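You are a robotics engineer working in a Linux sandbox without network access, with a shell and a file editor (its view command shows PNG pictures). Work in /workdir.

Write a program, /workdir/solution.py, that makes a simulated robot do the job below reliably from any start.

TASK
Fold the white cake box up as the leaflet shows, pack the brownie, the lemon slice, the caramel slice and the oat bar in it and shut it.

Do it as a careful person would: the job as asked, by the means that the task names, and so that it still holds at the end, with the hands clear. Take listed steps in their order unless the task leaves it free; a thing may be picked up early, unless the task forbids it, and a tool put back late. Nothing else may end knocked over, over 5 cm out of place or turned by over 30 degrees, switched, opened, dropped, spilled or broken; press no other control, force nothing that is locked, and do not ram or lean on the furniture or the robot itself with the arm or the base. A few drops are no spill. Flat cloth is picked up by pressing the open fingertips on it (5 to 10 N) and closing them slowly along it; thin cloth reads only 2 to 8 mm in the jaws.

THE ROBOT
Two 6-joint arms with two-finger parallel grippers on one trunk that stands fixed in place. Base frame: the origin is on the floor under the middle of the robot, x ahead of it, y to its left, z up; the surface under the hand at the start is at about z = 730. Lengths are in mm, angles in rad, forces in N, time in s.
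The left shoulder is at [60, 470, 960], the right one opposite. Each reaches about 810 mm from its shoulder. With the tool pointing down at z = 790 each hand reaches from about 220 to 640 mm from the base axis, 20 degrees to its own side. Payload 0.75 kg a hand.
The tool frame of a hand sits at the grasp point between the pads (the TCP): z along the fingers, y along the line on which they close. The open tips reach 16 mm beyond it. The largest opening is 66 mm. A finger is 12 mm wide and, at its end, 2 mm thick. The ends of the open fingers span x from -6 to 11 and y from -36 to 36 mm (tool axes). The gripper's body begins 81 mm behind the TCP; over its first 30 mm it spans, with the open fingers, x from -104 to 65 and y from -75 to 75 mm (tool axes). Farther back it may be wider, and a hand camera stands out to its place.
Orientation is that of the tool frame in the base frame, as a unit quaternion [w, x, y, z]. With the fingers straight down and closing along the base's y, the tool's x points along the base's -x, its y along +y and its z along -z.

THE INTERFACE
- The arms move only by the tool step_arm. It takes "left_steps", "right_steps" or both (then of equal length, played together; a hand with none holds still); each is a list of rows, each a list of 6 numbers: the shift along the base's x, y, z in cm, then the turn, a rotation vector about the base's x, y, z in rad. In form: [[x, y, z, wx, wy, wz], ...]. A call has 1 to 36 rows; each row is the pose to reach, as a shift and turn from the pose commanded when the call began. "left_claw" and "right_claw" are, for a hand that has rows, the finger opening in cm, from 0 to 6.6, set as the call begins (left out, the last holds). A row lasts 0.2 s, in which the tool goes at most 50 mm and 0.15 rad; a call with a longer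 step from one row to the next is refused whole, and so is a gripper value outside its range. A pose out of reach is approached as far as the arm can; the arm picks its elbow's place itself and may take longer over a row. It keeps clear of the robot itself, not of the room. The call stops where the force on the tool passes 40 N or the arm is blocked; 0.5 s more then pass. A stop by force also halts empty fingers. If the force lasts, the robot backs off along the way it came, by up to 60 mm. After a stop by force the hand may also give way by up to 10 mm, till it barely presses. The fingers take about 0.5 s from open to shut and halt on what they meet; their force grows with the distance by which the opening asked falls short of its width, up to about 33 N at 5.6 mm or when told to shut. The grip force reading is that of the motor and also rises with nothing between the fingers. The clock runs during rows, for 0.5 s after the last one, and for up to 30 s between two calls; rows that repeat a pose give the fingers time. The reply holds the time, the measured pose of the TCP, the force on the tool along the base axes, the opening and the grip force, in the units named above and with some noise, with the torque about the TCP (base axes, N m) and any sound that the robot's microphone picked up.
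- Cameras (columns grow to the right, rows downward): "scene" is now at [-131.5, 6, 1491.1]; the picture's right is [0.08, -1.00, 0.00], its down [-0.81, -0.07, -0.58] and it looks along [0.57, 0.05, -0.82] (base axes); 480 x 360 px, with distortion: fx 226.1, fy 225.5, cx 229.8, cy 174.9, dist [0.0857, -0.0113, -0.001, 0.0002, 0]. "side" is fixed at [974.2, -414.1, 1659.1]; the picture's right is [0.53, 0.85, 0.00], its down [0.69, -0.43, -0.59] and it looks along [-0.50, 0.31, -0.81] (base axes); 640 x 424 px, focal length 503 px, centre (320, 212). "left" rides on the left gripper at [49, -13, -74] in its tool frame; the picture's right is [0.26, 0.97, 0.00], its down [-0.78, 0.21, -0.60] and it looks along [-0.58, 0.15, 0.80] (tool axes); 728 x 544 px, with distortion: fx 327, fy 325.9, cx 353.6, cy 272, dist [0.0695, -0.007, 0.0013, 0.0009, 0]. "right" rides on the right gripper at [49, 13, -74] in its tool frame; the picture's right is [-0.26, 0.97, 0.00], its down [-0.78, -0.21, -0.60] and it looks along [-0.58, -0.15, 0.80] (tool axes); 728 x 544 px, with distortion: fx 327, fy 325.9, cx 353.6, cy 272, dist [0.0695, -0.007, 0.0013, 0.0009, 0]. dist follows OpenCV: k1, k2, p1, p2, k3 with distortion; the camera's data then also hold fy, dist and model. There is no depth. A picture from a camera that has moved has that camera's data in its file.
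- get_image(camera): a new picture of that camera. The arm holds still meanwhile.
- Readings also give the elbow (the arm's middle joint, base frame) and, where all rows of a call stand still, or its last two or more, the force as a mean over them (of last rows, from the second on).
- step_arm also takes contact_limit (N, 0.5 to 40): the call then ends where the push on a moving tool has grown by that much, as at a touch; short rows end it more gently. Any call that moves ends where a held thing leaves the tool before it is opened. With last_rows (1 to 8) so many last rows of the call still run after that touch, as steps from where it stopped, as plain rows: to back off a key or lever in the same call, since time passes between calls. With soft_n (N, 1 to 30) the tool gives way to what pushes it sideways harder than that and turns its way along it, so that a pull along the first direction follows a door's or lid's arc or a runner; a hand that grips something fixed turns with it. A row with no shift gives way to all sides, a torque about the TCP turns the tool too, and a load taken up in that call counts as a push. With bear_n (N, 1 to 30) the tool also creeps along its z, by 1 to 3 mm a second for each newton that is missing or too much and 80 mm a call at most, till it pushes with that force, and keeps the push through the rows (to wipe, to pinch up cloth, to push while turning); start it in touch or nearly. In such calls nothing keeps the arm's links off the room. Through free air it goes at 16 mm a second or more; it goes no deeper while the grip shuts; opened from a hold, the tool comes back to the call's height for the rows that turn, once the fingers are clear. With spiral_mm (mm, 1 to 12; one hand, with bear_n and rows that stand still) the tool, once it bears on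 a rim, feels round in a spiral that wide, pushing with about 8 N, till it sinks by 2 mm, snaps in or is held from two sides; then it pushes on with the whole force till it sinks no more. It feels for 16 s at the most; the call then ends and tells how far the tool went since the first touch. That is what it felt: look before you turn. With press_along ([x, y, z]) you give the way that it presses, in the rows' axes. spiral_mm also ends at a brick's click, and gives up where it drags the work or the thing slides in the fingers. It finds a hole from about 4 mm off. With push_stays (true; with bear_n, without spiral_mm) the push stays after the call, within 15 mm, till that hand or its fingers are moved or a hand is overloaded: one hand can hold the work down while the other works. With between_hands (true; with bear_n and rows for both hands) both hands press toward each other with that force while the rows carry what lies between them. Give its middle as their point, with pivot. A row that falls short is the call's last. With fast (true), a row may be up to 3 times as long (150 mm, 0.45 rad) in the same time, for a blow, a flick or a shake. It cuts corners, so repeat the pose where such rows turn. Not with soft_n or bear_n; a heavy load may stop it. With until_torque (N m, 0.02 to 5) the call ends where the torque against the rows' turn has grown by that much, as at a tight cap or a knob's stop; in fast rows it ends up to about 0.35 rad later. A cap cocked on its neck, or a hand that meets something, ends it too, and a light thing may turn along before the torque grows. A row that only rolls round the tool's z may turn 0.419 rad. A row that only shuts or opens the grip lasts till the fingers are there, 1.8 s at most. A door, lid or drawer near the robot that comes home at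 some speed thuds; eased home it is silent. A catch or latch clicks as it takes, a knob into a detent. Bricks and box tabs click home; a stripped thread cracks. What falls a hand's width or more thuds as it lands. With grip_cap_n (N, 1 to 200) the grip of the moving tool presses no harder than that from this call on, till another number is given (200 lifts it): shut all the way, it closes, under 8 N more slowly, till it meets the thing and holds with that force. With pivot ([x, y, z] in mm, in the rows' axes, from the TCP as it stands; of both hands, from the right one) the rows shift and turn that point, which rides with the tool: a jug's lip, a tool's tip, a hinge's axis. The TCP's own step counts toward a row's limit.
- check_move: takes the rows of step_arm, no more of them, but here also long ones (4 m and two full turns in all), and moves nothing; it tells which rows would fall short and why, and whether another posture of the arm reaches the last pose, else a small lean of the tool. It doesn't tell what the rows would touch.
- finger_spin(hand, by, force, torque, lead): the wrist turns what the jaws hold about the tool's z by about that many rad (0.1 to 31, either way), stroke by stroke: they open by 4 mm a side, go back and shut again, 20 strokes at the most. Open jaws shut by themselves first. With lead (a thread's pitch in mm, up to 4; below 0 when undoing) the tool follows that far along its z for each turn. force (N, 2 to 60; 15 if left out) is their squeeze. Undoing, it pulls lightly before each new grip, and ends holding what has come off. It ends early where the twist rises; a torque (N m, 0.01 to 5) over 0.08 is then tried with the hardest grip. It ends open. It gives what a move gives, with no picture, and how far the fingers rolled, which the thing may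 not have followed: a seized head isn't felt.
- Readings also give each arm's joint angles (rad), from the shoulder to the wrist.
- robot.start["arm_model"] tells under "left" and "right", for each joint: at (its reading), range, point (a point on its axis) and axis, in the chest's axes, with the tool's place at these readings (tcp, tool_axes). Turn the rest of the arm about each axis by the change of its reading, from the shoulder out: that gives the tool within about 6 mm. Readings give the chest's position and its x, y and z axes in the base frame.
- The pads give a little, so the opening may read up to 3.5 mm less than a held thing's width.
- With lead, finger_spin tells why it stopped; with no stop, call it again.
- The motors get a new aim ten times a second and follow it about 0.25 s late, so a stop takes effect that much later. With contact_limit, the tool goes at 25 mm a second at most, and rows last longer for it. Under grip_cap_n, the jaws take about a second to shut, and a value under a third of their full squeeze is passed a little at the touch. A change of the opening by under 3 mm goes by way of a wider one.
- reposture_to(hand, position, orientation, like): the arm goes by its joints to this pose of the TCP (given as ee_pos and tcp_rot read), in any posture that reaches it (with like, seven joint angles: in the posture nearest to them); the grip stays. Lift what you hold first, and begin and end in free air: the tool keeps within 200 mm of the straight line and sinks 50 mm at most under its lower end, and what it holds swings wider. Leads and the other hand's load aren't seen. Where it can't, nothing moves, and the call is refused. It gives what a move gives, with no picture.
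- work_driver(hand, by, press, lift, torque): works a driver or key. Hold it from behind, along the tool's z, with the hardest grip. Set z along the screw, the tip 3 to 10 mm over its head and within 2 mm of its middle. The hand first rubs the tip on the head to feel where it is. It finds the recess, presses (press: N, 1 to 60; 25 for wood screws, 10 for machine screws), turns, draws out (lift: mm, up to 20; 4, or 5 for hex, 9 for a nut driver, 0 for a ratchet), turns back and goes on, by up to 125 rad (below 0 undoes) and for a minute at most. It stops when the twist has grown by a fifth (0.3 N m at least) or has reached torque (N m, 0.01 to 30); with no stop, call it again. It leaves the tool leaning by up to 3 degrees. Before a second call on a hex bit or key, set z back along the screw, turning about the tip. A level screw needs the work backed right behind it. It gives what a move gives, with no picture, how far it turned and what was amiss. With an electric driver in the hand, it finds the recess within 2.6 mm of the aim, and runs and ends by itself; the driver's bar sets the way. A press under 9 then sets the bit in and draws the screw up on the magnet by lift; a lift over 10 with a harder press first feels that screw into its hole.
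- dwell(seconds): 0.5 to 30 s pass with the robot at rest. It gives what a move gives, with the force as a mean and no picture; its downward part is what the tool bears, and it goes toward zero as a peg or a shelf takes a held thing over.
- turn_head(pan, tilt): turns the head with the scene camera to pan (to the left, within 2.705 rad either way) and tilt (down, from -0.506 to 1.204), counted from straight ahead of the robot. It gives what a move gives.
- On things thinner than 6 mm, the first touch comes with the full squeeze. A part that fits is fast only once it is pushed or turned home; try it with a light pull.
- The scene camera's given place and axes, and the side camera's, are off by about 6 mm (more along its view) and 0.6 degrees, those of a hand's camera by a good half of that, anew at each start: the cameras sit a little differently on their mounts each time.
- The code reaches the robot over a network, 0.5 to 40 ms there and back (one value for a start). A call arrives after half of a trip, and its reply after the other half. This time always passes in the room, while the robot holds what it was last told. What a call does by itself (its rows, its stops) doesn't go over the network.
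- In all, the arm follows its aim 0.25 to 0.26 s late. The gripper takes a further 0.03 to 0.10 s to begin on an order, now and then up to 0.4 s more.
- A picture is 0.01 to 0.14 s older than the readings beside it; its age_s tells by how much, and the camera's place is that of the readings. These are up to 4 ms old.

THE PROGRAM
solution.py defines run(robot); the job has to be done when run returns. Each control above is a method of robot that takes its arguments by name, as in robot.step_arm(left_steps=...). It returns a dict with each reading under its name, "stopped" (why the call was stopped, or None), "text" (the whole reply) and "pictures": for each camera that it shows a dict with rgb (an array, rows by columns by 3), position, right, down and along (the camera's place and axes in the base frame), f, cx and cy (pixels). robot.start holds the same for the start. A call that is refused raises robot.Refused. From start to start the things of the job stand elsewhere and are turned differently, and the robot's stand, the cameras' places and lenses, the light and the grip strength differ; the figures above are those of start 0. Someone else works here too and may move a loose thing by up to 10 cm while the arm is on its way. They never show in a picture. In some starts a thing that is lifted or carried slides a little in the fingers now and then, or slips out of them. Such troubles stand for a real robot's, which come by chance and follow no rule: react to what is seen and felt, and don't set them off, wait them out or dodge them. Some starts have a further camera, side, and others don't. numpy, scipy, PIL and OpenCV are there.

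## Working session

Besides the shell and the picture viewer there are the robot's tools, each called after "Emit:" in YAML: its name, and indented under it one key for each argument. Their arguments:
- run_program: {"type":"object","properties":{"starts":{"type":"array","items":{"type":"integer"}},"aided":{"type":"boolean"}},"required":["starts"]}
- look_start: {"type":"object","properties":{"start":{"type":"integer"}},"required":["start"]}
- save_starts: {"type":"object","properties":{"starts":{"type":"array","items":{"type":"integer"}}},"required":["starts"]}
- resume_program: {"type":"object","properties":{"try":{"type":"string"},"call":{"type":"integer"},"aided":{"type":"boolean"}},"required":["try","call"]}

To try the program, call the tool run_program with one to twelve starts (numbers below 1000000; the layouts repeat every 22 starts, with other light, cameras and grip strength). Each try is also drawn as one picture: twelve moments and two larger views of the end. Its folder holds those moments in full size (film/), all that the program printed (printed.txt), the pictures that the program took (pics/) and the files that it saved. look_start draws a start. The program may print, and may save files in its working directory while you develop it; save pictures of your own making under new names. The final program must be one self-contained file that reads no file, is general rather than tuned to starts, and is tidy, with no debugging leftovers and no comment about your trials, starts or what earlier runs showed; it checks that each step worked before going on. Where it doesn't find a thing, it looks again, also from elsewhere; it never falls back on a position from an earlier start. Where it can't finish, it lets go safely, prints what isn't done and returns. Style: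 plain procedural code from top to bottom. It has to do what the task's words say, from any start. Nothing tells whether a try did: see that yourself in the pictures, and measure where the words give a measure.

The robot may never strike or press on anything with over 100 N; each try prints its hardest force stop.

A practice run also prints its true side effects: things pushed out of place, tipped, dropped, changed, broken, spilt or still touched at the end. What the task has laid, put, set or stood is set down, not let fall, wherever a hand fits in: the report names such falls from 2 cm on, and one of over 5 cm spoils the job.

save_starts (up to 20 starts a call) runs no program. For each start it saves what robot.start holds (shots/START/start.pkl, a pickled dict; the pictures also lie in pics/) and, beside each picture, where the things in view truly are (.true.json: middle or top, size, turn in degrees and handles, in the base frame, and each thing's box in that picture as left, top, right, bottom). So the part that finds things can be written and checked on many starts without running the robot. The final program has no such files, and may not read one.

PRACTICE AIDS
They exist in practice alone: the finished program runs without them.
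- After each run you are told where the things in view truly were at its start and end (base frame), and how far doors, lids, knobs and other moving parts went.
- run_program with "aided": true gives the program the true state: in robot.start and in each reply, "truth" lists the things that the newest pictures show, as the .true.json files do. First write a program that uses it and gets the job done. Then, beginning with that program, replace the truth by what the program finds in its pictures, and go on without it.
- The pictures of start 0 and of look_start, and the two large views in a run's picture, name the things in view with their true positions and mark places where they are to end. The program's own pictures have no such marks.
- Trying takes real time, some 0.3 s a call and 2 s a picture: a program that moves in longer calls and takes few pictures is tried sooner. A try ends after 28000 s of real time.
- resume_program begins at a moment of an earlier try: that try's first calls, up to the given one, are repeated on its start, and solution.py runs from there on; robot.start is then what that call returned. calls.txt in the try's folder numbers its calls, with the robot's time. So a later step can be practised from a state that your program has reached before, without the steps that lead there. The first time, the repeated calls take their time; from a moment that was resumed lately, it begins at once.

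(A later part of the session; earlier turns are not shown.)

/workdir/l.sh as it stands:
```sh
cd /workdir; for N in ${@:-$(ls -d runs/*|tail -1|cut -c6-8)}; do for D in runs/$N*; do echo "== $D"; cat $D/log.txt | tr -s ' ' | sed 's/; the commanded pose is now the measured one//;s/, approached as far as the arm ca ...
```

```bash
cd /workdir && cat src/f_fold.py src/h_run.py
```

```text
# ---------------------------------------------------------------- folding

# The panels that are simply folded up: where the right hand looks from, where along the crease it
# lifts the edge and where it folds, the angle that should stay, the angle to fold to, and the force.
FOLDS = {"near wall": ((-112, -70, 75), -70, -55, 86, 150, 7),
         "far wall": ((112, -70, 75), -70, -55, 86, 150, 12),
         "near wing": ((-107, -235, 75), -235, -205, 91, 157, 7),
         "far wing": ((107, -235, 75), -235, -205, 91, 157, 7),
         "flap": ((-35, -275, 115), 0, 0, 52, 100, 5)}


def hinge(name, station):
    """A point so far along a panel's crease, the way and length that the flat panel leads off, and how to turn the jaws."""
    crease, out = PANELS[INDEX[name]][2:4]
    across, along = (-EX, EY) if out[0] else (EY, EX)
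    crease, out = vec(*crease, 0) + along * station, vec(*out, 0)
    steps = np.arange(0, 60, 0.25)
    return crease, out, steps[PLAN[blank_cell(crease + np.outer(steps, out))] == INDEX[name]].max(), across


def prise(robot, name, station):
    """Lifts the edge of a panel off the table with the right hand.

    One fingertip pins the card at the crease, the other closes on the panel's edge,
    and the hand tips over the first one.
    """
    def pose(lean, opening, force=0, height=0, inward=0, leverage=1):
        point, tool, push = at(crease + (BOARD + height) * EZ - 2 * out, pointing(out * np.tan(lean * DEG) - EZ, across),
                               -force * EZ - inward * out, -(out @ across) * opening / 2)
        return point, tool, push * vec(1, 1, 1, leverage, leverage, leverage)

    crease, out, length, across = hinge(name, station)
    span = length * np.cos(angle(name) * DEG) + 1
    level, wide = -2.6 / span / DEG, span + 9
    force = np.interp(stretch("right", *pose(0, span)[:2]), (270, 420), (17, 22))
    travel(robot, {"right": pose(level, wide, 0, 8)}, 60, {"right": wide})
    move(robot, {"right": [pose(level, wide), pose(level, wide, 10, leverage=0), pose(level, wide, force, leverage=0.4)]}, 3)
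    move(robot, {"right": [pose(level, span, force, 0, 3, 0.4)] * 3}, 4, {"right": span - 12}, grip_cap_n=14)
    move(robot, {"right": [pose(lean, span, force, 0, 4) for lean in (0, 3)]}, 8)
    move(robot, {"right": [pose(lean, span, np.interp(lean, (20, 40), (force, 10)), 0, 4)
                           for lean in range(4, 41, 4)]}, 8, grip_cap_n=20)
    robot.dwell(seconds=2)
    move(robot, {"right": [pose(40, span, 0, 2)]}, claws={"right": span + 2})
    move(robot, {"right": [pose(40, 66, 0, 5), pose(level, 66, 0, 30)]}, 30, {"right": 66}, grip_cap_n=200)


def sweep(robot, name, station, end, force):
    """Folds a lifted panel over to the angle end with the inside of a right finger and holds it there to set."""
    def pose(fold, gap=0, load=1):
        along, face = (out * np.cos(a * DEG) + EZ * np.sin(a * DEG) for a in (fold, fold + 90))
        point = crease + BOARD / 2 * (EZ - face) + length * along - 11 * (EZ if fold < 90 else along) + gap * out
        tool = pointing(out * np.tan(np.interp(fold, (40, 90), (-10, 0)) * DEG) + EY * np.tan(slant * DEG) - EZ, across)
        push = (face * np.interp(fold, (start, min(start + 20, end - 13), end - 12, end), (0, 5, 5, force))
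                - along * np.interp(fold, (35, 60), (5, 0)))
        return at(np.maximum(point, (-np.inf, -np.inf, 3)), tool, load * push, (out @ across) * 33)

    crease, out, length, across = hinge(name, station)
    start, slant = min(angle(name), 80), 20 * (name == "far wall")
    beside = pose(start, 6, 0)
    travel(robot, {"right": (beside[0] + 30 * EZ, beside[1])}, claws={"right": 66})
    move(robot, {"right": [beside] + [pose(fold) for fold in np.r_[start, np.linspace(start, end, 28)]]}, 8)
    robot.dwell(seconds=10)
    clear = pose(min(90, end - 20), 10, 0)
    move(robot, {"right": [pose(fold, 0, 0) for fold in (150, 130, 110, 90) if fold < end] + [clear, raised(clear, 75)]}, 15)


def fold_panel(robot, name, place, holder):
    """Folds a wall, a wing or the flap up until it stays there; the left hand holds the box as holder says."""
    eye, lift_at, fold_at, wanted, end, force = FOLDS[name]
    moved = {name: (0, 130), **{panel[0]: (-45, 5) for panel in PANELS if panel[1] == name}}
    swept_from = -90
    for _ in range(14):
        look(robot, "right", at(eye, slanted(0, 0, hinge(name, lift_at)[3])), moved)
        if abs(angle(name) - swept_from) < 5 and swept_from < 45:
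            look_round(robot, moved)
        if angle(name) >= wanted:
            return
        if not lies_at(place, 25):
            bring_box(robot, place, 12)
        elif not attempt(robot, hold, "left", *holder):
            look_round(robot, moved)
        elif angle(name) < max(14, min(swept_from + 3, 25)):
            attempt(robot, prise, name, lift_at)
        elif attempt(robot, sweep, name, fold_at, end, force):
            swept_from, end, force, wanted = angle(name), end + 1, min(force + 4, 15), wanted - 1
    raise GiveUp("the " + name + " is not folded up")


def push_ear(robot, side, pusher, start, end):
    """Folds the ear on a hand's side from the angle start to end and holds it there, while the other hand holds the wall."""
    def pose(hand, outward, onward, height=30):
        lean = 48 if (hand, side) == ("left", "far") else 45
        return at((SIDES[side] * (101.6 + outward), SIGN[hand] * (83 + onward), height),
                  slanted(0, -SIGN[hand] * lean, SIGN[hand] * EX))

    holder, grip = ("left", -20) if pusher == "right" else ("right", -55)
    outside, opening = np.clip(16 - start, 24, 38), 3 + 37 * np.tan((180 - end) * DEG)
    travel(robot, {holder: pose(holder, 0, grip, 80), pusher: pose(pusher, outside, 28, 80)}, 100, {holder: 50, pusher: 0})
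    move(robot, {holder: [pose(holder, 0, grip, 25)]}, 12)
    move(robot, {holder: [pose(holder, 0, grip, 25)] * 3}, claws={holder: 0}, grip_cap_n=200)
    move(robot, {pusher: [pose(pusher, outside, 28), pose(pusher, -20, 28), pose(pusher, -32, 15)]}, 8)
    move(robot, {pusher: [pose(pusher, -20, 15)] + [pose(pusher, -7, onward) for onward in (15, 0, -10, -20, -33)]},
         15, {pusher: 52})
    move(robot, {pusher: [pose(pusher, BOARD / 2 - opening / 2, -33)] * 2}, 15, {pusher: opening})
    robot.dwell(seconds=10)
    move(robot, {pusher: [pose(pusher, -12, onward) for onward in (-33, -20, -10, 0, 10)] + [pose(pusher, -12, 22, 80)]},
         8, {pusher: 52})
    move(robot, {holder: [pose(holder, 0, grip, 25)] * 2 + [pose(holder, 0, grip, 80)]}, 15, {holder: 40})


def fold_ear(robot, side, pusher, place):
    ear = side + (" front ear" if pusher == "left" else " back ear")
    for end in (148, 150, 152, 154):
        bring_box(robot, place, 12)
        attempt(robot, push_ear, side, pusher, angle(ear), end)
        travel(robot, {"left": aside()})
        look(robot, "right", at((SIDES[side] * 65, -75, 95), slanted(0, 0, -EX)), {side + " wall": (70, 110), ear: (-45, 120)})
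        if angle(ear) > 72:
            return
    raise GiveUp("the " + ear + " is not folded in")


def hold_base(robot):
    hold(robot, "right", vec(20, -40, BOARD), tool_frame(70, 35, -90), 13)


def crease_front(robot):
    """Takes the end of the front wall in the left hand, creases it upright and then lifts the wall by it."""
    def pose(wall, slope, push=0, back=0, way=0):
        ray, along, off = (vec(0, np.cos(a * DEG), np.sin(a * DEG)) for a in (wall, slope, way))
        return at(vec(-55, 86.6, BOARD / 2) + 58 * ray + 22 * along + back * off, pointing(-along, EY), push * EZ)

    lies = angle("front") + angle("top") + angle("inner")
    start = max(angle("front"), 5), np.clip(lies, 50, 92)
    hold_base(robot)
    travel(robot, {"left": pose(*start, 0, 35, lies)}, 70, {"left": 60})
    move(robot, {"left": [pose(*start)]}, 6)
    move(robot, {"left": [pose(*start)] * 5}, claws={"left": 0}, grip_cap_n=200)
    for first, last in (((*start, -5), (0, 92, -5)), ((0, 92, 4), (48, 92, 4))):
        move(robot, {"left": [pose(*stage) for stage in np.linspace(first, last, 12)]})
        robot.dwell(seconds=10)
    move(robot, {"left": [pose(27, 78)]}, 4)
    move(robot, {"left": [pose(27, 78)] * 3 + [pose(27, 78, 0, 55, 80)]}, 10, {"left": 66})


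def roll_front(robot):
    """Stands the front wall up with one left finger; then the other strokes its end down over the ears."""
    def pose(y, z, slant, sideways=0, opening=66, force=0):
        return at((-56, y, z), slanted(sideways, -slant, EY), -force * EZ, opening / 2)

    start = angle("front") * DEG
    y, z = 97 + 58 * np.cos(start), max(58 * np.sin(start) - 9, 3)
    overhang = max(52 * np.cos(start + (angle("top") + angle("inner")) * DEG), 0)
    travel(robot, {"left": pose(y + overhang, z + 30, 47)}, headroom(), {"left": 66})
    move(robot, {"left": [pose(y, z, 47), pose(y - 18, z, 47)] + [
        pose(88 + 48 * np.cos(fold), 48 * np.sin(fold), 45) for fold in np.linspace(np.arctan2(z, y - 106), np.pi / 2, 10)]}, 8)
    move(robot, {"left": [pose(88, 48, slant) for slant in (50, 55, 60, 65, 70)]})
    move(robot, {"left": [pose(88, 48, 70, 0, 34)] * 2}, claws={"left": 34})
    move(robot, {"left": [pose(88, 47, 45, 0, 34), pose(88, 38, 25, 15, 34), pose(88, 28, 3, 20, 34)]}, 3)
    move(robot, {"left": [pose(88, 28, 3, 20, 20)]}, 10, {"left": 20})
    move(robot, {"left": [pose(88, 15, 3, 20, 20, 6)]}, 3)


def lock_front(robot):
    """Doubles the front wall over and pinches it with the left hand; the right presses its tabs into the slots."""
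    def press(height, force=0):
        return at((84, 82, height), tool_frame(120, 10, 0), -force * EZ)

    pinch = at((-56, 83.2, 15), slanted(20, 0, EY), -5 * EZ)
    hold_base(robot)
    roll_front(robot)
    move(robot, {"left": [pinch] * 5}, claws={"left": 0}, grip_cap_n=200)
    travel(robot, {"right": press(66)}, 80, {"right": 14})
    move(robot, {"right": [press(56, force) for force in (0, 10, 10, 18, 18)]}, 3)
    move(robot, {"left": [pinch] * 5}, claws={"left": 0}, grip_cap_n=5)
    for force in range(22, 41, 3):
        move(robot, {"right": [press(55, force)] * 4})
        if force > 27 and ARM["right"]["force"][2] > 32 or ARM["right"]["force"][2] > 35:
            break
    move(robot, {"left": [pinch] * 8}, claws={"left": 66}, grip_cap_n=200)
    move(robot, {"left": [at(point, slanted(20, 0, EY)) for point in ((-56, 83, 15), (-76, 83, 70), (-100, 130, 110))]}, 15)
    rise(robot, 100, ["right"])


def fold_front(robot, place):
    """Raises the front wall and rolls it over until both tabs have clicked into their slots."""
    moved = {"front": (0, 96), "top": (0, 96), "inner": (0, 130)}
    SOUNDS.clear()
    for _ in range(16):
        if angle("front") + angle("top") + angle("inner") < 12:
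            bring_box(robot, place, 15)
            travel(robot, {"left": aside()})
            attempt(robot, prise, "inner", -15)
            look(robot, "right", at((-40, 150, 90), slanted(0, 14, EY)), {"inner": (0, 40)})
            continue
        if angle("front") < 12 or angle("top") + angle("inner") < 35:
            bring_box(robot, np.maximum(place, (0, -160, 0)), 15)
            attempt(robot, crease_front)
        else:
            bring_box(robot, vec(365, -138, 3 * DEG), 18)
            attempt(robot, lock_front)
        if " ".join(SOUNDS).count("click") >= 2:
            expect({"front": 89.5, "top": 86, "inner": 93.5, "near front ear": 90, "far front ear": 90})
            LOCKED.extend(family(["top", "near front ear", "far front ear"]))
            moved = {"front": (40, 90)}
        travel(robot, {"right": at((60, -150, 100), slanted(0, 25, EY))}, 100)
        look(robot, "left", at((-60, 135, 125), slanted(0, -18, EY)), moved)
        if LOCKED and angle("front") > 80:
            expect({"front": 89.5})
            LOCKED.append(INDEX["front"])
            return
    raise GiveUp("the front wall's tabs are not locked")


def raise_lid(robot):
    """Pinches both wings square, and raises the back wall and the lid by the near one."""
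    def pose(x, fold, height=0):
        along, face = (vec(0, -np.cos(a * DEG), np.sin(a * DEG)) for a in (fold, fold + 90))
        return at(vec(x, -86.5, BOARD / 2) + 150 * along + (22 + height) * face, slanted(0, 25 - 0.65 * fold, -EX))

    start = max(angle("back"), 0)
    hold_front(robot)
    for x in (96.5, -96.5):
        move(robot, {"right": [raised(ARM["right"]["aim"], headroom()), pose(x, start, 50), pose(x, start)]},
             claws={"right": 40})
        move(robot, {"right": [pose(x, start)] * 8}, claws={"right": 0}, grip_cap_n=14)
        if x < 0:
            move(robot, {"right": [pose(x, fold) for fold in np.linspace(start, 85, 18)]})
            robot.dwell(seconds=10)
        move(robot, {"right": [ARM["right"]["aim"]] * 3}, claws={"right": 30}, grip_cap_n=200)
    rise(robot, 250, ["right"])


def hold_front(robot):
    hold(robot, "left", vec(0, 76, 54), tool_frame(-90, 50, 90), 13)


def fold_lid(robot, place):
    """Folds the lid's wings and flap in."""
    holder = vec(-20, -55, BOARD), tool_frame(-70, 38, 90), 18
    bring_box(robot, place, 10)
    for name in ("near wing", "far wing", "flap"):
        fold_panel(robot, name, place, holder)


def fold_back(robot, place):
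    """Raises the back wall with the lid."""
    bring_box(robot, place, 10)
    for _ in range(3):
        attempt(robot, raise_lid)
        expect({"near wing": 90, "far wing": 90})
        look(robot, "right", at((-40, -190, 250), slanted(0, 0, EY)), {"back": (0, 90)})
        if angle("back") > 14:
            return
    raise GiveUp("the back wall is not raised")


# ---------------------------------------------------------------- shutting

def lower_lid(robot):
    """Swings the lid over with the right hand, tucks its flap in with the left and presses it home.

    From halfway on one right fingertip pins the box at the lid's crease, and the other sets the lid's angle.
    """
    def ray(fold):
        return vec(0, -np.cos(fold * DEG), np.sin(fold * DEG))

    def behind(back, lid, gap=0, down=0, onward=0, beyond=0, opening=66):
        reach = np.interp(back + lid, (70, 135), (145, 73)) + beyond
        point = vec(0, -86.5, BOARD / 2) + 51.1 * ray(back) + reach * ray(back + lid) + (BOARD / 2 + gap) * ray(back + lid - 90)
        lean = np.interp(back + lid, (25, 60, 90, 150, 190), (45, 60, 60, 30, -10))
        return at(point - opening / 2 * ray(180 - lean), slanted(0, lean, EY), (0, onward, -down))

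    def before(y, z, force=0):
        return at((0, y, z), tool_frame(-90, 65, 90), -force * EY)

    def tuck(lid, flap, reach, force=0):
        point = vec(0, -86.5, 52.5) + 163.7 * ray(90 + lid) + reach * ray(90 + lid + flap) + BOARD / 2 * ray(lid + flap)
        return before(*point[1:], force)

    back, lid = angle("back"), min(angle("lid"), 55)
    hold_front(robot)
    travel(robot, {"right": behind(back, lid, 25, beyond=35, opening=0)}, headroom(), {"right": 0})
    move(robot, {"right": [behind(fold, lid, gap, opening=0) for fold, gap in np.linspace((back, 18), (90, 0), 12)]}, 15)
    move(robot, {"right": [behind(90, lid)] * 2}, 35, {"right": 66})
    move(robot, {"right": [behind(90, fold) for fold in np.linspace(lid, 60, 12)] + [behind(90, 60, 0, 9, 2)] * 2}, 8)
    move(robot, {"left": [at((0, y, z), tool_frame(-90, 50, 90)) for y, z in ((76, 54), (78, 60), (135, 70))]
                 + [before(130, 135)]}, 15)
    move(robot, {"right": [behind(90, fold, 0, 9, 2) for fold in np.linspace(60, 70, 5)]})
    move(robot, {"left": [tuck(70, flap, 32, force) for flap, force in ((10, 0), (40, 0), (65, 0), (90, 4), (112, 6))],
                 "right": [behind(90, 70, 0, 9, 2)] * 3 + [behind(90, 70, 0, 11, 3), behind(90, 70, 0, 13, 5)]}, 4)
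    move(robot, {"right": [behind(90, fold, 0, 14, 5) for fold in (76, 83)],
                 "left": [tuck(76, 110, 25, 6), tuck(82, 101, 15, 6)]}, 3)
    move(robot, {"left": [before(90, 62), before(140, 66)], "right": [behind(90, 84, 0, 14, 2)]}, 8)
    move(robot, {"right": [behind(90, fold, 0, 15, 2) for fold in range(84, 93)]})
    robot.dwell(seconds=10)
    move(robot, {"right": [behind(90, 90), behind(90, 90, 80, beyond=-60), behind(90, 90, 150, beyond=-120)],
                 "left": [before(140, 120)]}, 8)


def shut(robot):
    """Shuts the lid, and sees that it stays shut with the hands clear."""
    for _ in range(4):
        attempt(robot, lower_lid)
        robot.dwell(seconds=10)
        expect({"back": 90, "lid": 91, "flap": 89, "near back ear": 90, "far back ear": 90})
        look_round(robot, {"back": (20, 90), "lid": (0, 94), "flap": (10, 110)})
        if angle("back") > 80 and angle("back") + angle("lid") > 174:
            return
    raise GiveUp("the lid is not shut")


def run(robot):
    read(robot.start)
    seat_cameras(robot.start)
    try:
        reset_arms(robot)
        calibrate(robot)
        tray_edge = ROOM["tray"][:, 1].min()
        for_walls = vec(np.clip(ROOM["depth"] - 190, 380, 405), np.clip(tray_edge - 220, -175, -150), 0)
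        for_front = vec(352, for_walls[1], 4 * DEG)
        for_lid = vec(380, np.clip(tray_edge - 108, -60, -45), 0)
        bring_box(robot, for_walls, 9)
        for side in SIDES:
            fold_panel(robot, side + " wall", for_walls, (vec(0, 100, BOARD), tool_frame(-70, 40, 0), 18))
        rise(robot, 90)
        for side, place in (("near", vec(400, for_walls[1], 0)), ("far", for_front)):
            fold_ear(robot, side, "right", place)
            fold_ear(robot, side, "left", place)
        fold_front(robot, for_front)
        fold_lid(robot, for_lid + vec(24, -10, 0))
        fold_back(robot, for_lid)
        pack(robot)
        shut(robot)
        print("The box is folded, packed and shut.")
    except (GiveUp, Stopped, robot.Refused) as trouble:
        let_go(robot)
        print("Not finished:", trouble)
```

```bash
cd /workdir && cat src/a_arm.py && cat dev/dbg.py && cat b.sh r.sh s.sh
```

```text
"""Fold the cake box, pack the four cakes in it and shut it.

Lengths are in mm and angles in rad. A hand's pose is the point midway between the
ends of its fingers together with the rotation matrix of its tool frame.
"""
import itertools
import re

import cv2
import numpy as np
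from scipy.ndimage import gaussian_filter, map_coordinates
from scipy.spatial.transform import Rotation

DEG = np.pi / 180
EX, EY, EZ = np.eye(3)
HANDS = ("left", "right")
SIGN = {"left": 1.0, "right": -1.0}
TABLE = 730.0


class GiveUp(Exception):
    """A step could not be finished."""


class Stopped(Exception):
    """The robot cut a move short."""


def vec(*values):
    return np.array(values, float)


def unit(v):
    return v / np.linalg.norm(v)


def wrap(angle):
    return (angle + np.pi) % (2 * np.pi) - np.pi


def rot(vector):
    return cv2.Rodrigues(np.asarray(vector, float))[0]


def rotvec(matrix):
    return Rotation.from_matrix(matrix).as_rotvec()


def rot_y(angle):
    c, s = np.cos(angle), np.sin(angle)
    return np.array([[c, 0, s], [0, 1, 0], [-s, 0, c]])


def rot_z(angle):
    c, s = np.cos(angle), np.sin(angle)
    return np.array([[c, -s, 0], [s, c, 0], [0, 0, 1]])


# ---------------------------------------------------------------- the arms

SHOULDER = {hand: vec(60, 470 * SIGN[hand], 960) for hand in HANDS}
UPPER_ARM = vec(59.55, 0, 300)
FOREARM = 300.0
WRIST_TO_TCP = 200.0
TIP = vec(4, 0, 16)
STIFFNESS = vec(80, 230, 230, 30, 60, 15)
DOWN = np.diag([-1.0, 1, -1])

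# Corners of the hand, from the fingertips in the tool's axes.
HAND_CORNERS = np.array([(x, way * y, z) for way in (1, -1) for x, y, z in (
    (0, 36, 0), (0, 75, -97), (62, 40, -77), (-108, 25, -97), (-108, 25, -150), (0, 50, -250))], float)

# Per arm: its readings, the pose last aimed at and the one commanded for it, and how far the
# true joints (offset) and the camera (mount) are from the read ones.
ARM = {hand: {"offset": np.zeros(6), "mount": np.zeros(6)} for hand in HANDS}
SOUNDS = []


def forward(hand, q):
    """The pose of a hand at the joint angles q."""
    upper = rot_z(q[0]) @ rot_y(q[1])
    fore = upper @ rot_y(q[2])
    tool = fore @ rot_z(q[3]) @ rot_y(q[4]) @ rot_z(q[5])
    wrist = SHOULDER[hand] + upper @ UPPER_ARM + fore[:, 2] * FOREARM
    return wrist + tool @ (TIP + EZ * WRIST_TO_TCP), tool


def inverse(hand, point, tool):
    """The joint angles for a pose, with the elbow up and the wrist bent down."""
    wrist = point - tool @ (TIP + EZ * WRIST_TO_TCP) - SHOULDER[hand]
    upper, crook = np.linalg.norm(UPPER_ARM), np.arctan2(UPPER_ARM[0], UPPER_ARM[2])
    bend = np.arccos(np.clip((wrist @ wrist - upper**2 - FOREARM**2) / (2 * upper * FOREARM), -1, 1))
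    heading = np.arctan2(wrist[1], wrist[0])
    lean = (np.arctan2(np.hypot(wrist[0], wrist[1]), wrist[2])
            - np.arctan2(FOREARM * np.sin(bend), upper + FOREARM * np.cos(bend)))
    m = (rot_z(heading) @ rot_y(lean + bend)).T @ tool
    return vec(heading, lean - crook, bend + crook, np.arctan2(m[1, 2], m[0, 2]),
               np.arccos(np.clip(m[2, 2], -1, 1)), np.arctan2(m[2, 1], -m[2, 0]))


def slack(q):
    """How far the joints sag beyond their command, and the half width of their dead band."""
    fore = rot_y(q[1] + q[2])
    wrist = fore @ rot_z(q[3])
    along = (wrist @ rot_y(q[4]))[:, 2]
    moment = vec(-along[1], along[0], 0)
    sag = vec(0, 0.987 * np.sin(q[1] + 0.196) + 0.55 * fore[0, 2] + 0.05 * along[0],
              0.527 * fore[0, 2] + 0.2 * along[0], 0.6 * moment @ fore[:, 2],
              0.3 * moment @ wrist[:, 1] + 0.05, 0)
    band = vec(0.233, 0.231 + 0.431 * sag[1], 0.487, 0.11, 0.11, 0.37)
    return sag * DEG, band * DEG


def read(reply):
    """Takes the readings of a reply over."""
    for hand in HANDS:
        w, x, y, z = reply[hand + "_tcp_rot"]
        tool = Rotation.from_quat([x, y, z, w]).as_matrix()
        ARM[hand]["q"] = inverse(hand, reply[hand + "_ee_pos"] + tool @ TIP, tool)
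        ARM[hand]["width"] = reply[hand + "_width"]
        ARM[hand]["force"] = np.array(reply[hand + "_wrist_force"])
        ARM[hand]["torque"] = np.array(reply[hand + "_torque"])
        ARM[hand]["grip"] = reply[hand + "_grip_force"]
    SOUNDS.extend(line for line in reply["text"].splitlines() if "heard" in line)


def pose_of(hand):
    """Where a hand truly is."""
    return forward(hand, ARM[hand]["q"] + ARM[hand]["offset"])


def jacobian(hand, q):
    """How far the fingertips go (m) and turn (rad) for each rad of each joint."""
    point, tool = forward(hand, q)
    moved = [forward(hand, q + step) for step in np.eye(6) * 1e-5]
    return np.array([np.r_[(p - point) / 1000, rotvec(r @ tool.T)] for p, r in moved]).T * 1e5


def commands_for(hand, poses):
    """The poses to command so that the hand, for all its sag and friction, follows the given ones.

    A third item in a pose is the force with which the fingertips are to push there.
    """
    arm = ARM[hand]
    sag, band = slack(arm["q"])
    lead = np.clip(wrap(inverse(hand, *arm["command"]) + sag - arm["q"]) / band, -1, 1)
    last = arm["q"]
    commands = []
    for pose in poses:
        q = inverse(hand, *pose[:2]) - arm["offset"]
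        sag, band = slack(q)
        lead = np.clip(lead + wrap(q - last) / (0.12 * band + 0.02 * DEG), -1, 1)
        strain = jacobian(hand, q).T @ pose[2] / STIFFNESS if len(pose) > 2 else 0
        commands.append(forward(hand, q - sag + lead * band + strain))
        last = q
    return commands


def rows_between(starts, goals, step, turn):
    """Evenly spaced poses of each hand from its start to its goal."""
    rows = 1 + int(max(max(np.linalg.norm(goals[hand][0] - starts[hand][0]) / step,
                           np.linalg.norm(rotvec(goals[hand][1] @ starts[hand][1].T)) / turn) for hand in goals))
    return [{hand: between(starts[hand], goals[hand], (row + 1) / rows) for hand in goals} for row in range(rows)]


def halted(hands):
    """Notes that a stop has put these hands' commands about where they stood."""
    for hand in hands:
        ARM[hand]["command"] = forward(hand, ARM[hand]["q"] - 0.6 * slack(ARM[hand]["q"])[0])
        ARM[hand]["aim"] = pose_of(hand)
        ARM[hand]["unsure"] = True


def play(robot, paths, claws=None, carrying=False, **options):
    """Takes the hands through their poses, one pose a row; claws are openings in mm.

    Unless carrying, the move goes on if something slips from the fingers, as card does when it is stroked.
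    """
    goals = [dict(zip(paths, poses)) for poses in zip(*(commands_for(hand, paths[hand]) for hand in paths))]
    openings = {hand + "_claw": claws[hand] / 10 for hand in paths if hand in (claws or {})}
    aims = {hand: paths[hand][-1] if hand in paths else ARM[hand]["aim"] for hand in HANDS}
    while goals:
        hands = list(goals[0])
        rows = [{hand: ARM[hand]["command"] for hand in hands}]
        for goal in goals:
            rows += rows_between(rows[-1], goal, 45, 0.14)
        rows, goals, steps = rows[1:37], rows[37:], {}
        for hand in hands:
            point, tool = ARM[hand]["command"]
            steps[hand + "_steps"] = [np.r_[(p - r @ TIP - point + tool @ TIP) / 10, rotvec(r @ tool.T)].tolist()
                                      for p, r, _ in (row[hand] for row in rows)]
        reply = robot.step_arm(**steps, **openings, **options)
        read(reply)
        openings, stop = {}, reply["stopped"] or ""
        for hand in hands:
            ARM[hand]["command"], ARM[hand]["aim"] = rows[-1][hand][:2], aims[hand]
        if "left the tool" in stop and not carrying:
            goals = [{hand: goal.get(hand, ARM[hand]["command"]) for hand in HANDS}
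                     for goal in rows[int(re.search(r"\d+", stop).group()) - 1:] + goals]
            halted(HANDS)
        elif stop or "out of reach" in reply["text"]:
            halted([hand for hand in HANDS if stop or hand + " hand out of reach" in reply["text"]])
            raise Stopped(stop or "out of reach")


def between(a, b, share):
    pushes = [pose[2] if len(pose) > 2 else np.zeros(6) for pose in (a, b)]
    return (a[0] + (b[0] - a[0]) * share, rot(rotvec(b[1] @ a[1].T) * share) @ a[1],
            pushes[0] + (pushes[1] - pushes[0]) * share)


def move(robot, ways, step=25.0, claws=None, **options):
    """Takes the hands through their waypoints in lockstep, by at most step mm a row."""
    paths = {hand: [] for hand in ways}
    last = {hand: ARM[hand]["aim"] for hand in ways}
    for index in range(max(len(way) for way in ways.values())):
        goal = {hand: way[min(index, len(way) - 1)] for hand, way in ways.items()}
        rows = 1 + int(max(max(np.linalg.norm(goal[hand][0] - last[hand][0]) / step,
                               np.linalg.norm(rotvec(goal[hand][1] @ last[hand][1].T)) / 0.09)
                           for hand in ways))
        for hand in ways:
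            paths[hand] += [between(last[hand], goal[hand], (row + 1) / rows) for row in range(rows)]
        last = goal
    play(robot, paths, claws, **options)


def raised(pose, height):
    """The pose, lifted if need be to this height over the table."""
    return vec(*pose[0][:2], max(pose[0][2], TABLE + height)), pose[1]


def travel(robot, goals, height=0, claws=None):
    """Takes the hands through free air to their poses: up to the height, across as the joints turn, and down."""
    ways = {}
    for hand, goal in goals.items():
        start, end = raised(ARM[hand]["aim"], height), raised(goal, height)
        joints = np.linspace(inverse(hand, *start), inverse(hand, *end), 6)[1:-1]
        heights = np.linspace(start[0][2], end[0][2], 6)[1:-1] - TABLE
        ways[hand] = [start] + [raised(forward(hand, q), z) for q, z in zip(joints, heights)] + [end, goal, goal]
    move(robot, ways, 35, claws)


def tool_frame(heading, lean, roll):
    """Fingers that lean from straight down toward a heading, rolled about themselves (degrees)."""
    return rot_z(heading * DEG) @ rot_y(-lean * DEG) @ rot_z(roll * DEG) @ DOWN


def stretch(hand, point, tool):
    """How far the wrist is from the shoulder at a pose."""
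    return np.linalg.norm(point - tool @ (TIP + EZ * WRIST_TO_TCP) - SHOULDER[hand])


def parked(hand):
    """A pose that leaves the scene camera's view of the table free."""
    return vec(380, 400 * SIGN[hand], TABLE + 240), DOWN


def reset_arms(robot):
    """Sends the arms to their parked poses by their joints, after which their commanded poses are known."""
    for hand in HANDS:
        point, tool = parked(hand)
        x, y, z, w = Rotation.from_matrix(tool).as_quat()
        joints = np.insert(inverse(hand, point, tool) * np.where((1, 0, 0, 1, 0, 1), -SIGN[hand], 1), 2, 0)
        read(robot.reposture_to(hand=hand, position=(point - tool @ TIP).tolist(), orientation=[w, x, y, z],
                                like=joints.tolist()))
        ARM[hand].update(command=(point, tool), aim=pose_of(hand), unsure=False)

import pickle,time
np.set_printoptions(precision=1,suppress=True,linewidth=200)
LOG=[];TR={};ALLT={};REC=[];NC=[0];WATCH=[''];TRACE=[]
def log(*a):
    LOG.append(f'{NC[0]}: '+' '.join(str(x) for x in a)); open('log.txt','w').write('\n'.join(LOG)+'\n')
TN={'front':'front wall','top':'wall top','inner':'inner wall','back':'back wall','lid':'lid','flap':'lid flap'}
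for a,b in(('near','right'),('far','left')): TN.update({a+' wall':b+' side',a+' front ear':b+' front ear',a+' back ear':b+' back ear',a+' wing':b+' lid wing'})
SHORT='th F T I B L Fl Sn Efn Ebn Wn Sf Eff Ebf Wf x y'.split()
def true_box(T):
    b=np.full(len(BOX),np.nan)
    for k,n in TN.items():
        if 'white cake box '+n in T: b[INDEX[k]]=T['white cake box '+n]['now']*DEG
    t=T.get('white cake box')
    if t: b[0]=wrap((t['yaw']+180)*DEG);b[-2:]=t['centre'][:2]
    return b
def state(): return dict(ARM={h:dict(ARM[h]) for h in HANDS},BOX=BOX.copy(),SCENE_ERROR=SCENE_ERROR.copy(),ROOM=dict(ROOM),LOCKED=list(LOCKED))
class Spy:
    def __init__(s,r): s.r=r;s.start=r.start;s.Refused=r.Refused
    def __getattr__(s,n):
        def f(**k):
            NC[0]+=1
            try: r=getattr(s.r,n)(**k)
            except s.Refused as e: log('REFUSED',n,str(e)[:200]);raise
            if r.get('stopped'): log('STOP',r['stopped'][:150])
            for l in r['text'].splitlines():
                if 'heard' in l or 'reach' in l: log(l[:200])
            if n=='get_image':
                TR.clear();TR.update({t['name']:t for t in r.get('truth',[])})
                ALLT.update(TR)
                REC.append(dict(state(),n=NC[0],cam=k['camera'],truth=dict(TR),pic={a:b for a,b in r['pictures'][k['camera']].items() if a!='rgb'}));pickle.dump(REC,open('rec.pkl','wb'))
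            if TRACE and n in('step_arm','dwell'):
                read(r);log('     ',*[f"{h[0]} {pose_of(h)[0]-(0,0,730)} w{r[h+'_width']:.1f} g{r[h+'_grip_force']:.1f} F{ARM[h]['force']} z{pose_of(h)[1][:2,2]/DEG}" for h in TRACE])
            if WATCH[0] and n=='step_arm':
                t={t['name']:t for t in s.r.get_image(camera='side' if 'side' in s.start['pictures'] else 'scene')['truth']};NC[0]+=1
                log('   ',' '.join(f'{a}{x:.0f}' for a,x in zip(SHORT,true_box(t)/np.r_[np.full(15,DEG),1,1]) if a in WATCH[0].split() and x==x),*[f"{h[0]}:w{r[h+'_width']:.0f}" for h in HANDS if h+'_steps' in k])
            return r
        return f
def fmt(b,ref=None):
    v=np.r_[b[:-2]/DEG,b[-2:]]
    if ref is None: return ' '.join(f'{k}={x:.0f}' for k,x in zip(SHORT,v))
    return ' '.join(f'{k}{x:+.0f}' for k,x in zip(SHORT,v-np.r_[ref[:-2]/DEG,ref[-2:]]) if abs(x)>2.5)
_believe=believe
def believe(views,guess,moved):
    t=time.time();REC[-1].update(moved=moved,nv=len(views),guess=guess.copy());pickle.dump(REC,open('rec.pkl','wb'))
    ok=_believe(views,guess,moved);T={}
    for r in REC[-len(views):]: T.update(r['truth'])
    tb=true_box(T);log('  see' if ok else '  UNSEEN',fmt(BOX),'| err',fmt(BOX,tb))
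    if CHEAT and T:
        bad=abs(tb-BOX)>np.r_[np.full(len(PANELS),6*DEG),7,7];BOX[bad]=tb[bad];return True
    return ok
def loc(p): return (p-vec(*BOX[-2:],TABLE))@rot_z(BOX[0])
def st(): log('      ',loc(pose_of('left')[0]),ARM['left']['force'],loc(pose_of('right')[0]),ARM['right']['force'])
CHEAT=0
_attempt=attempt
def attempt(robot,action,*a):
    log(action.__name__,*[x for x in a if isinstance(x,(str,list))]);pickle.dump(state(),open(f'st{NC[0]}.pkl','wb'))
    return _attempt(robot,action,*a)
_run=run
def print(*a): log(*a)
def run(robot): _run(Spy(robot))
_find_cake=find_cake
def find_cake(view,name,near,radius,enough):
    p=_find_cake(view,name,near,radius,enough);t=TR.get(name)
    if t and radius!=90:
        d=np.linalg.norm(vec(*t['centre'][:2])-near[:2])
        if p is None and d<radius: log('  MISSED',name,t['centre'],t['tilt'],radius)
        if p is not None:
            e=np.r_[p[:2]-t['centre'][:2],(p[2]/DEG-t['yaw']+90)%180-90]
            if abs(e[:2]).max()>(25 if view['camera']=='scene' else 9) or abs(e[2])>7 and view['camera']!='scene': log('  cake err',name,e,radius)
    return p
_cg=choose_grasp
def choose_grasp(*a):
    r=_cg(*a)
    if TRACE: log('  grasp',r[0][0]/DEG,r[0][1:],r[1],round(r[2],1),loc(vec(*r[3])))
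    return r
SPLIT=[0];_play=play
def play(robot,paths,claws=None,**k):
    n=len(list(paths.values())[0])
    if not SPLIT[0] or n<=SPLIT[-1]: return _play(robot,paths,claws,**k)
    for i in range(0,n,SPLIT[0]): _play(robot,{h:p[i:i+SPLIT[0]] for h,p in paths.items()},claws if i==0 else None,**k)
cd /workdir; cat src/*.py dev/dbg.py "$@" > solution.py && python3 -m py_compile solution.py
# r.sh RUN CALL files...: builds a solution.py that restores the state of that moment and runs exp(robot)
cd /workdir; R=$(ls -d runs/$1*|head -1); N=$2; shift; shift
python3 - $R $N > /tmp/st.py <<'PY'
import sys,base64,pickle,zlib
S=pickle.load(open(f"{sys.argv[1]}/st{sys.argv[2]}.pkl","rb"))
for h in S['ARM']: S['ARM'][h].setdefault('fingers',pickle.load(open('dev/fingers.pkl','rb')))
print(f'''
def run(robot):
    import base64
    r=pickle.loads(__import__('zlib').decompress(base64.b64decode({base64.b64encode(zlib.compress(pickle.dumps(S)))!r})))
    for h in HANDS: ARM[h].update(r['ARM'][h])
    BOX[:]=r['BOX'];SCENE_ERROR[:]=r['SCENE_ERROR'];ROOM.update(r['ROOM']);LOCKED[:]=r.get('LOCKED',[]);NC[0]={sys.argv[2]}
    try: exp(Spy(robot))
    except (GiveUp,Stopped) as e: log('FAIL',e)
def sync(robot,cam='side'):
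    robot.get_image(camera=cam);t=true_box(TR);BOX[1:-2]=np.where(np.isnan(t),BOX,t)[1:-2];return t
def loc(p): return (p-vec(*BOX[-2:],TABLE))@rot_z(BOX[0])
''')
PY
./b.sh /tmp/st.py "$@"
# short form of the logs
cd /workdir; ./l.sh "$@" | python3 -c "
import sys,re
last={};out=''
for l in sys.stdin:
    l=l.strip();m=re.match(r'(\d+): (see|UNSEEN) (.*)\| err(.*)',l)
    if l.startswith('=='): out+='\n'+l+'\n';last={};continue
    if m:
        d={k:int(v) for k,v in re.findall(r'(\w+)=(-?\d+)',m[3])};ch=[f'{k}{v}' for k,v in d.items() if abs(v-last.get(k,0))>3.5];last.update({k:v for k,v in d.items() if abs(v-last.get(k,0))>3.5})
        e=[x for x in m[4].split() if abs(int(re.search(r'[+-]\d+',x)[0]))>(7 if x[0] in 'xy' else 2 if x[0]=='t' else 14 if x[0] in 'TI' else 7)]
        out+=(' UNSEEN' if m[2]!='see' else '')+(' ['+' '.join(ch)+(' ERR '+' '.join(e) if e else '')+']' if ch or e else '')
    elif not l.endswith('hold left'): out+='; '+l.replace(': ',':',1)[:170]
print(out)"
```

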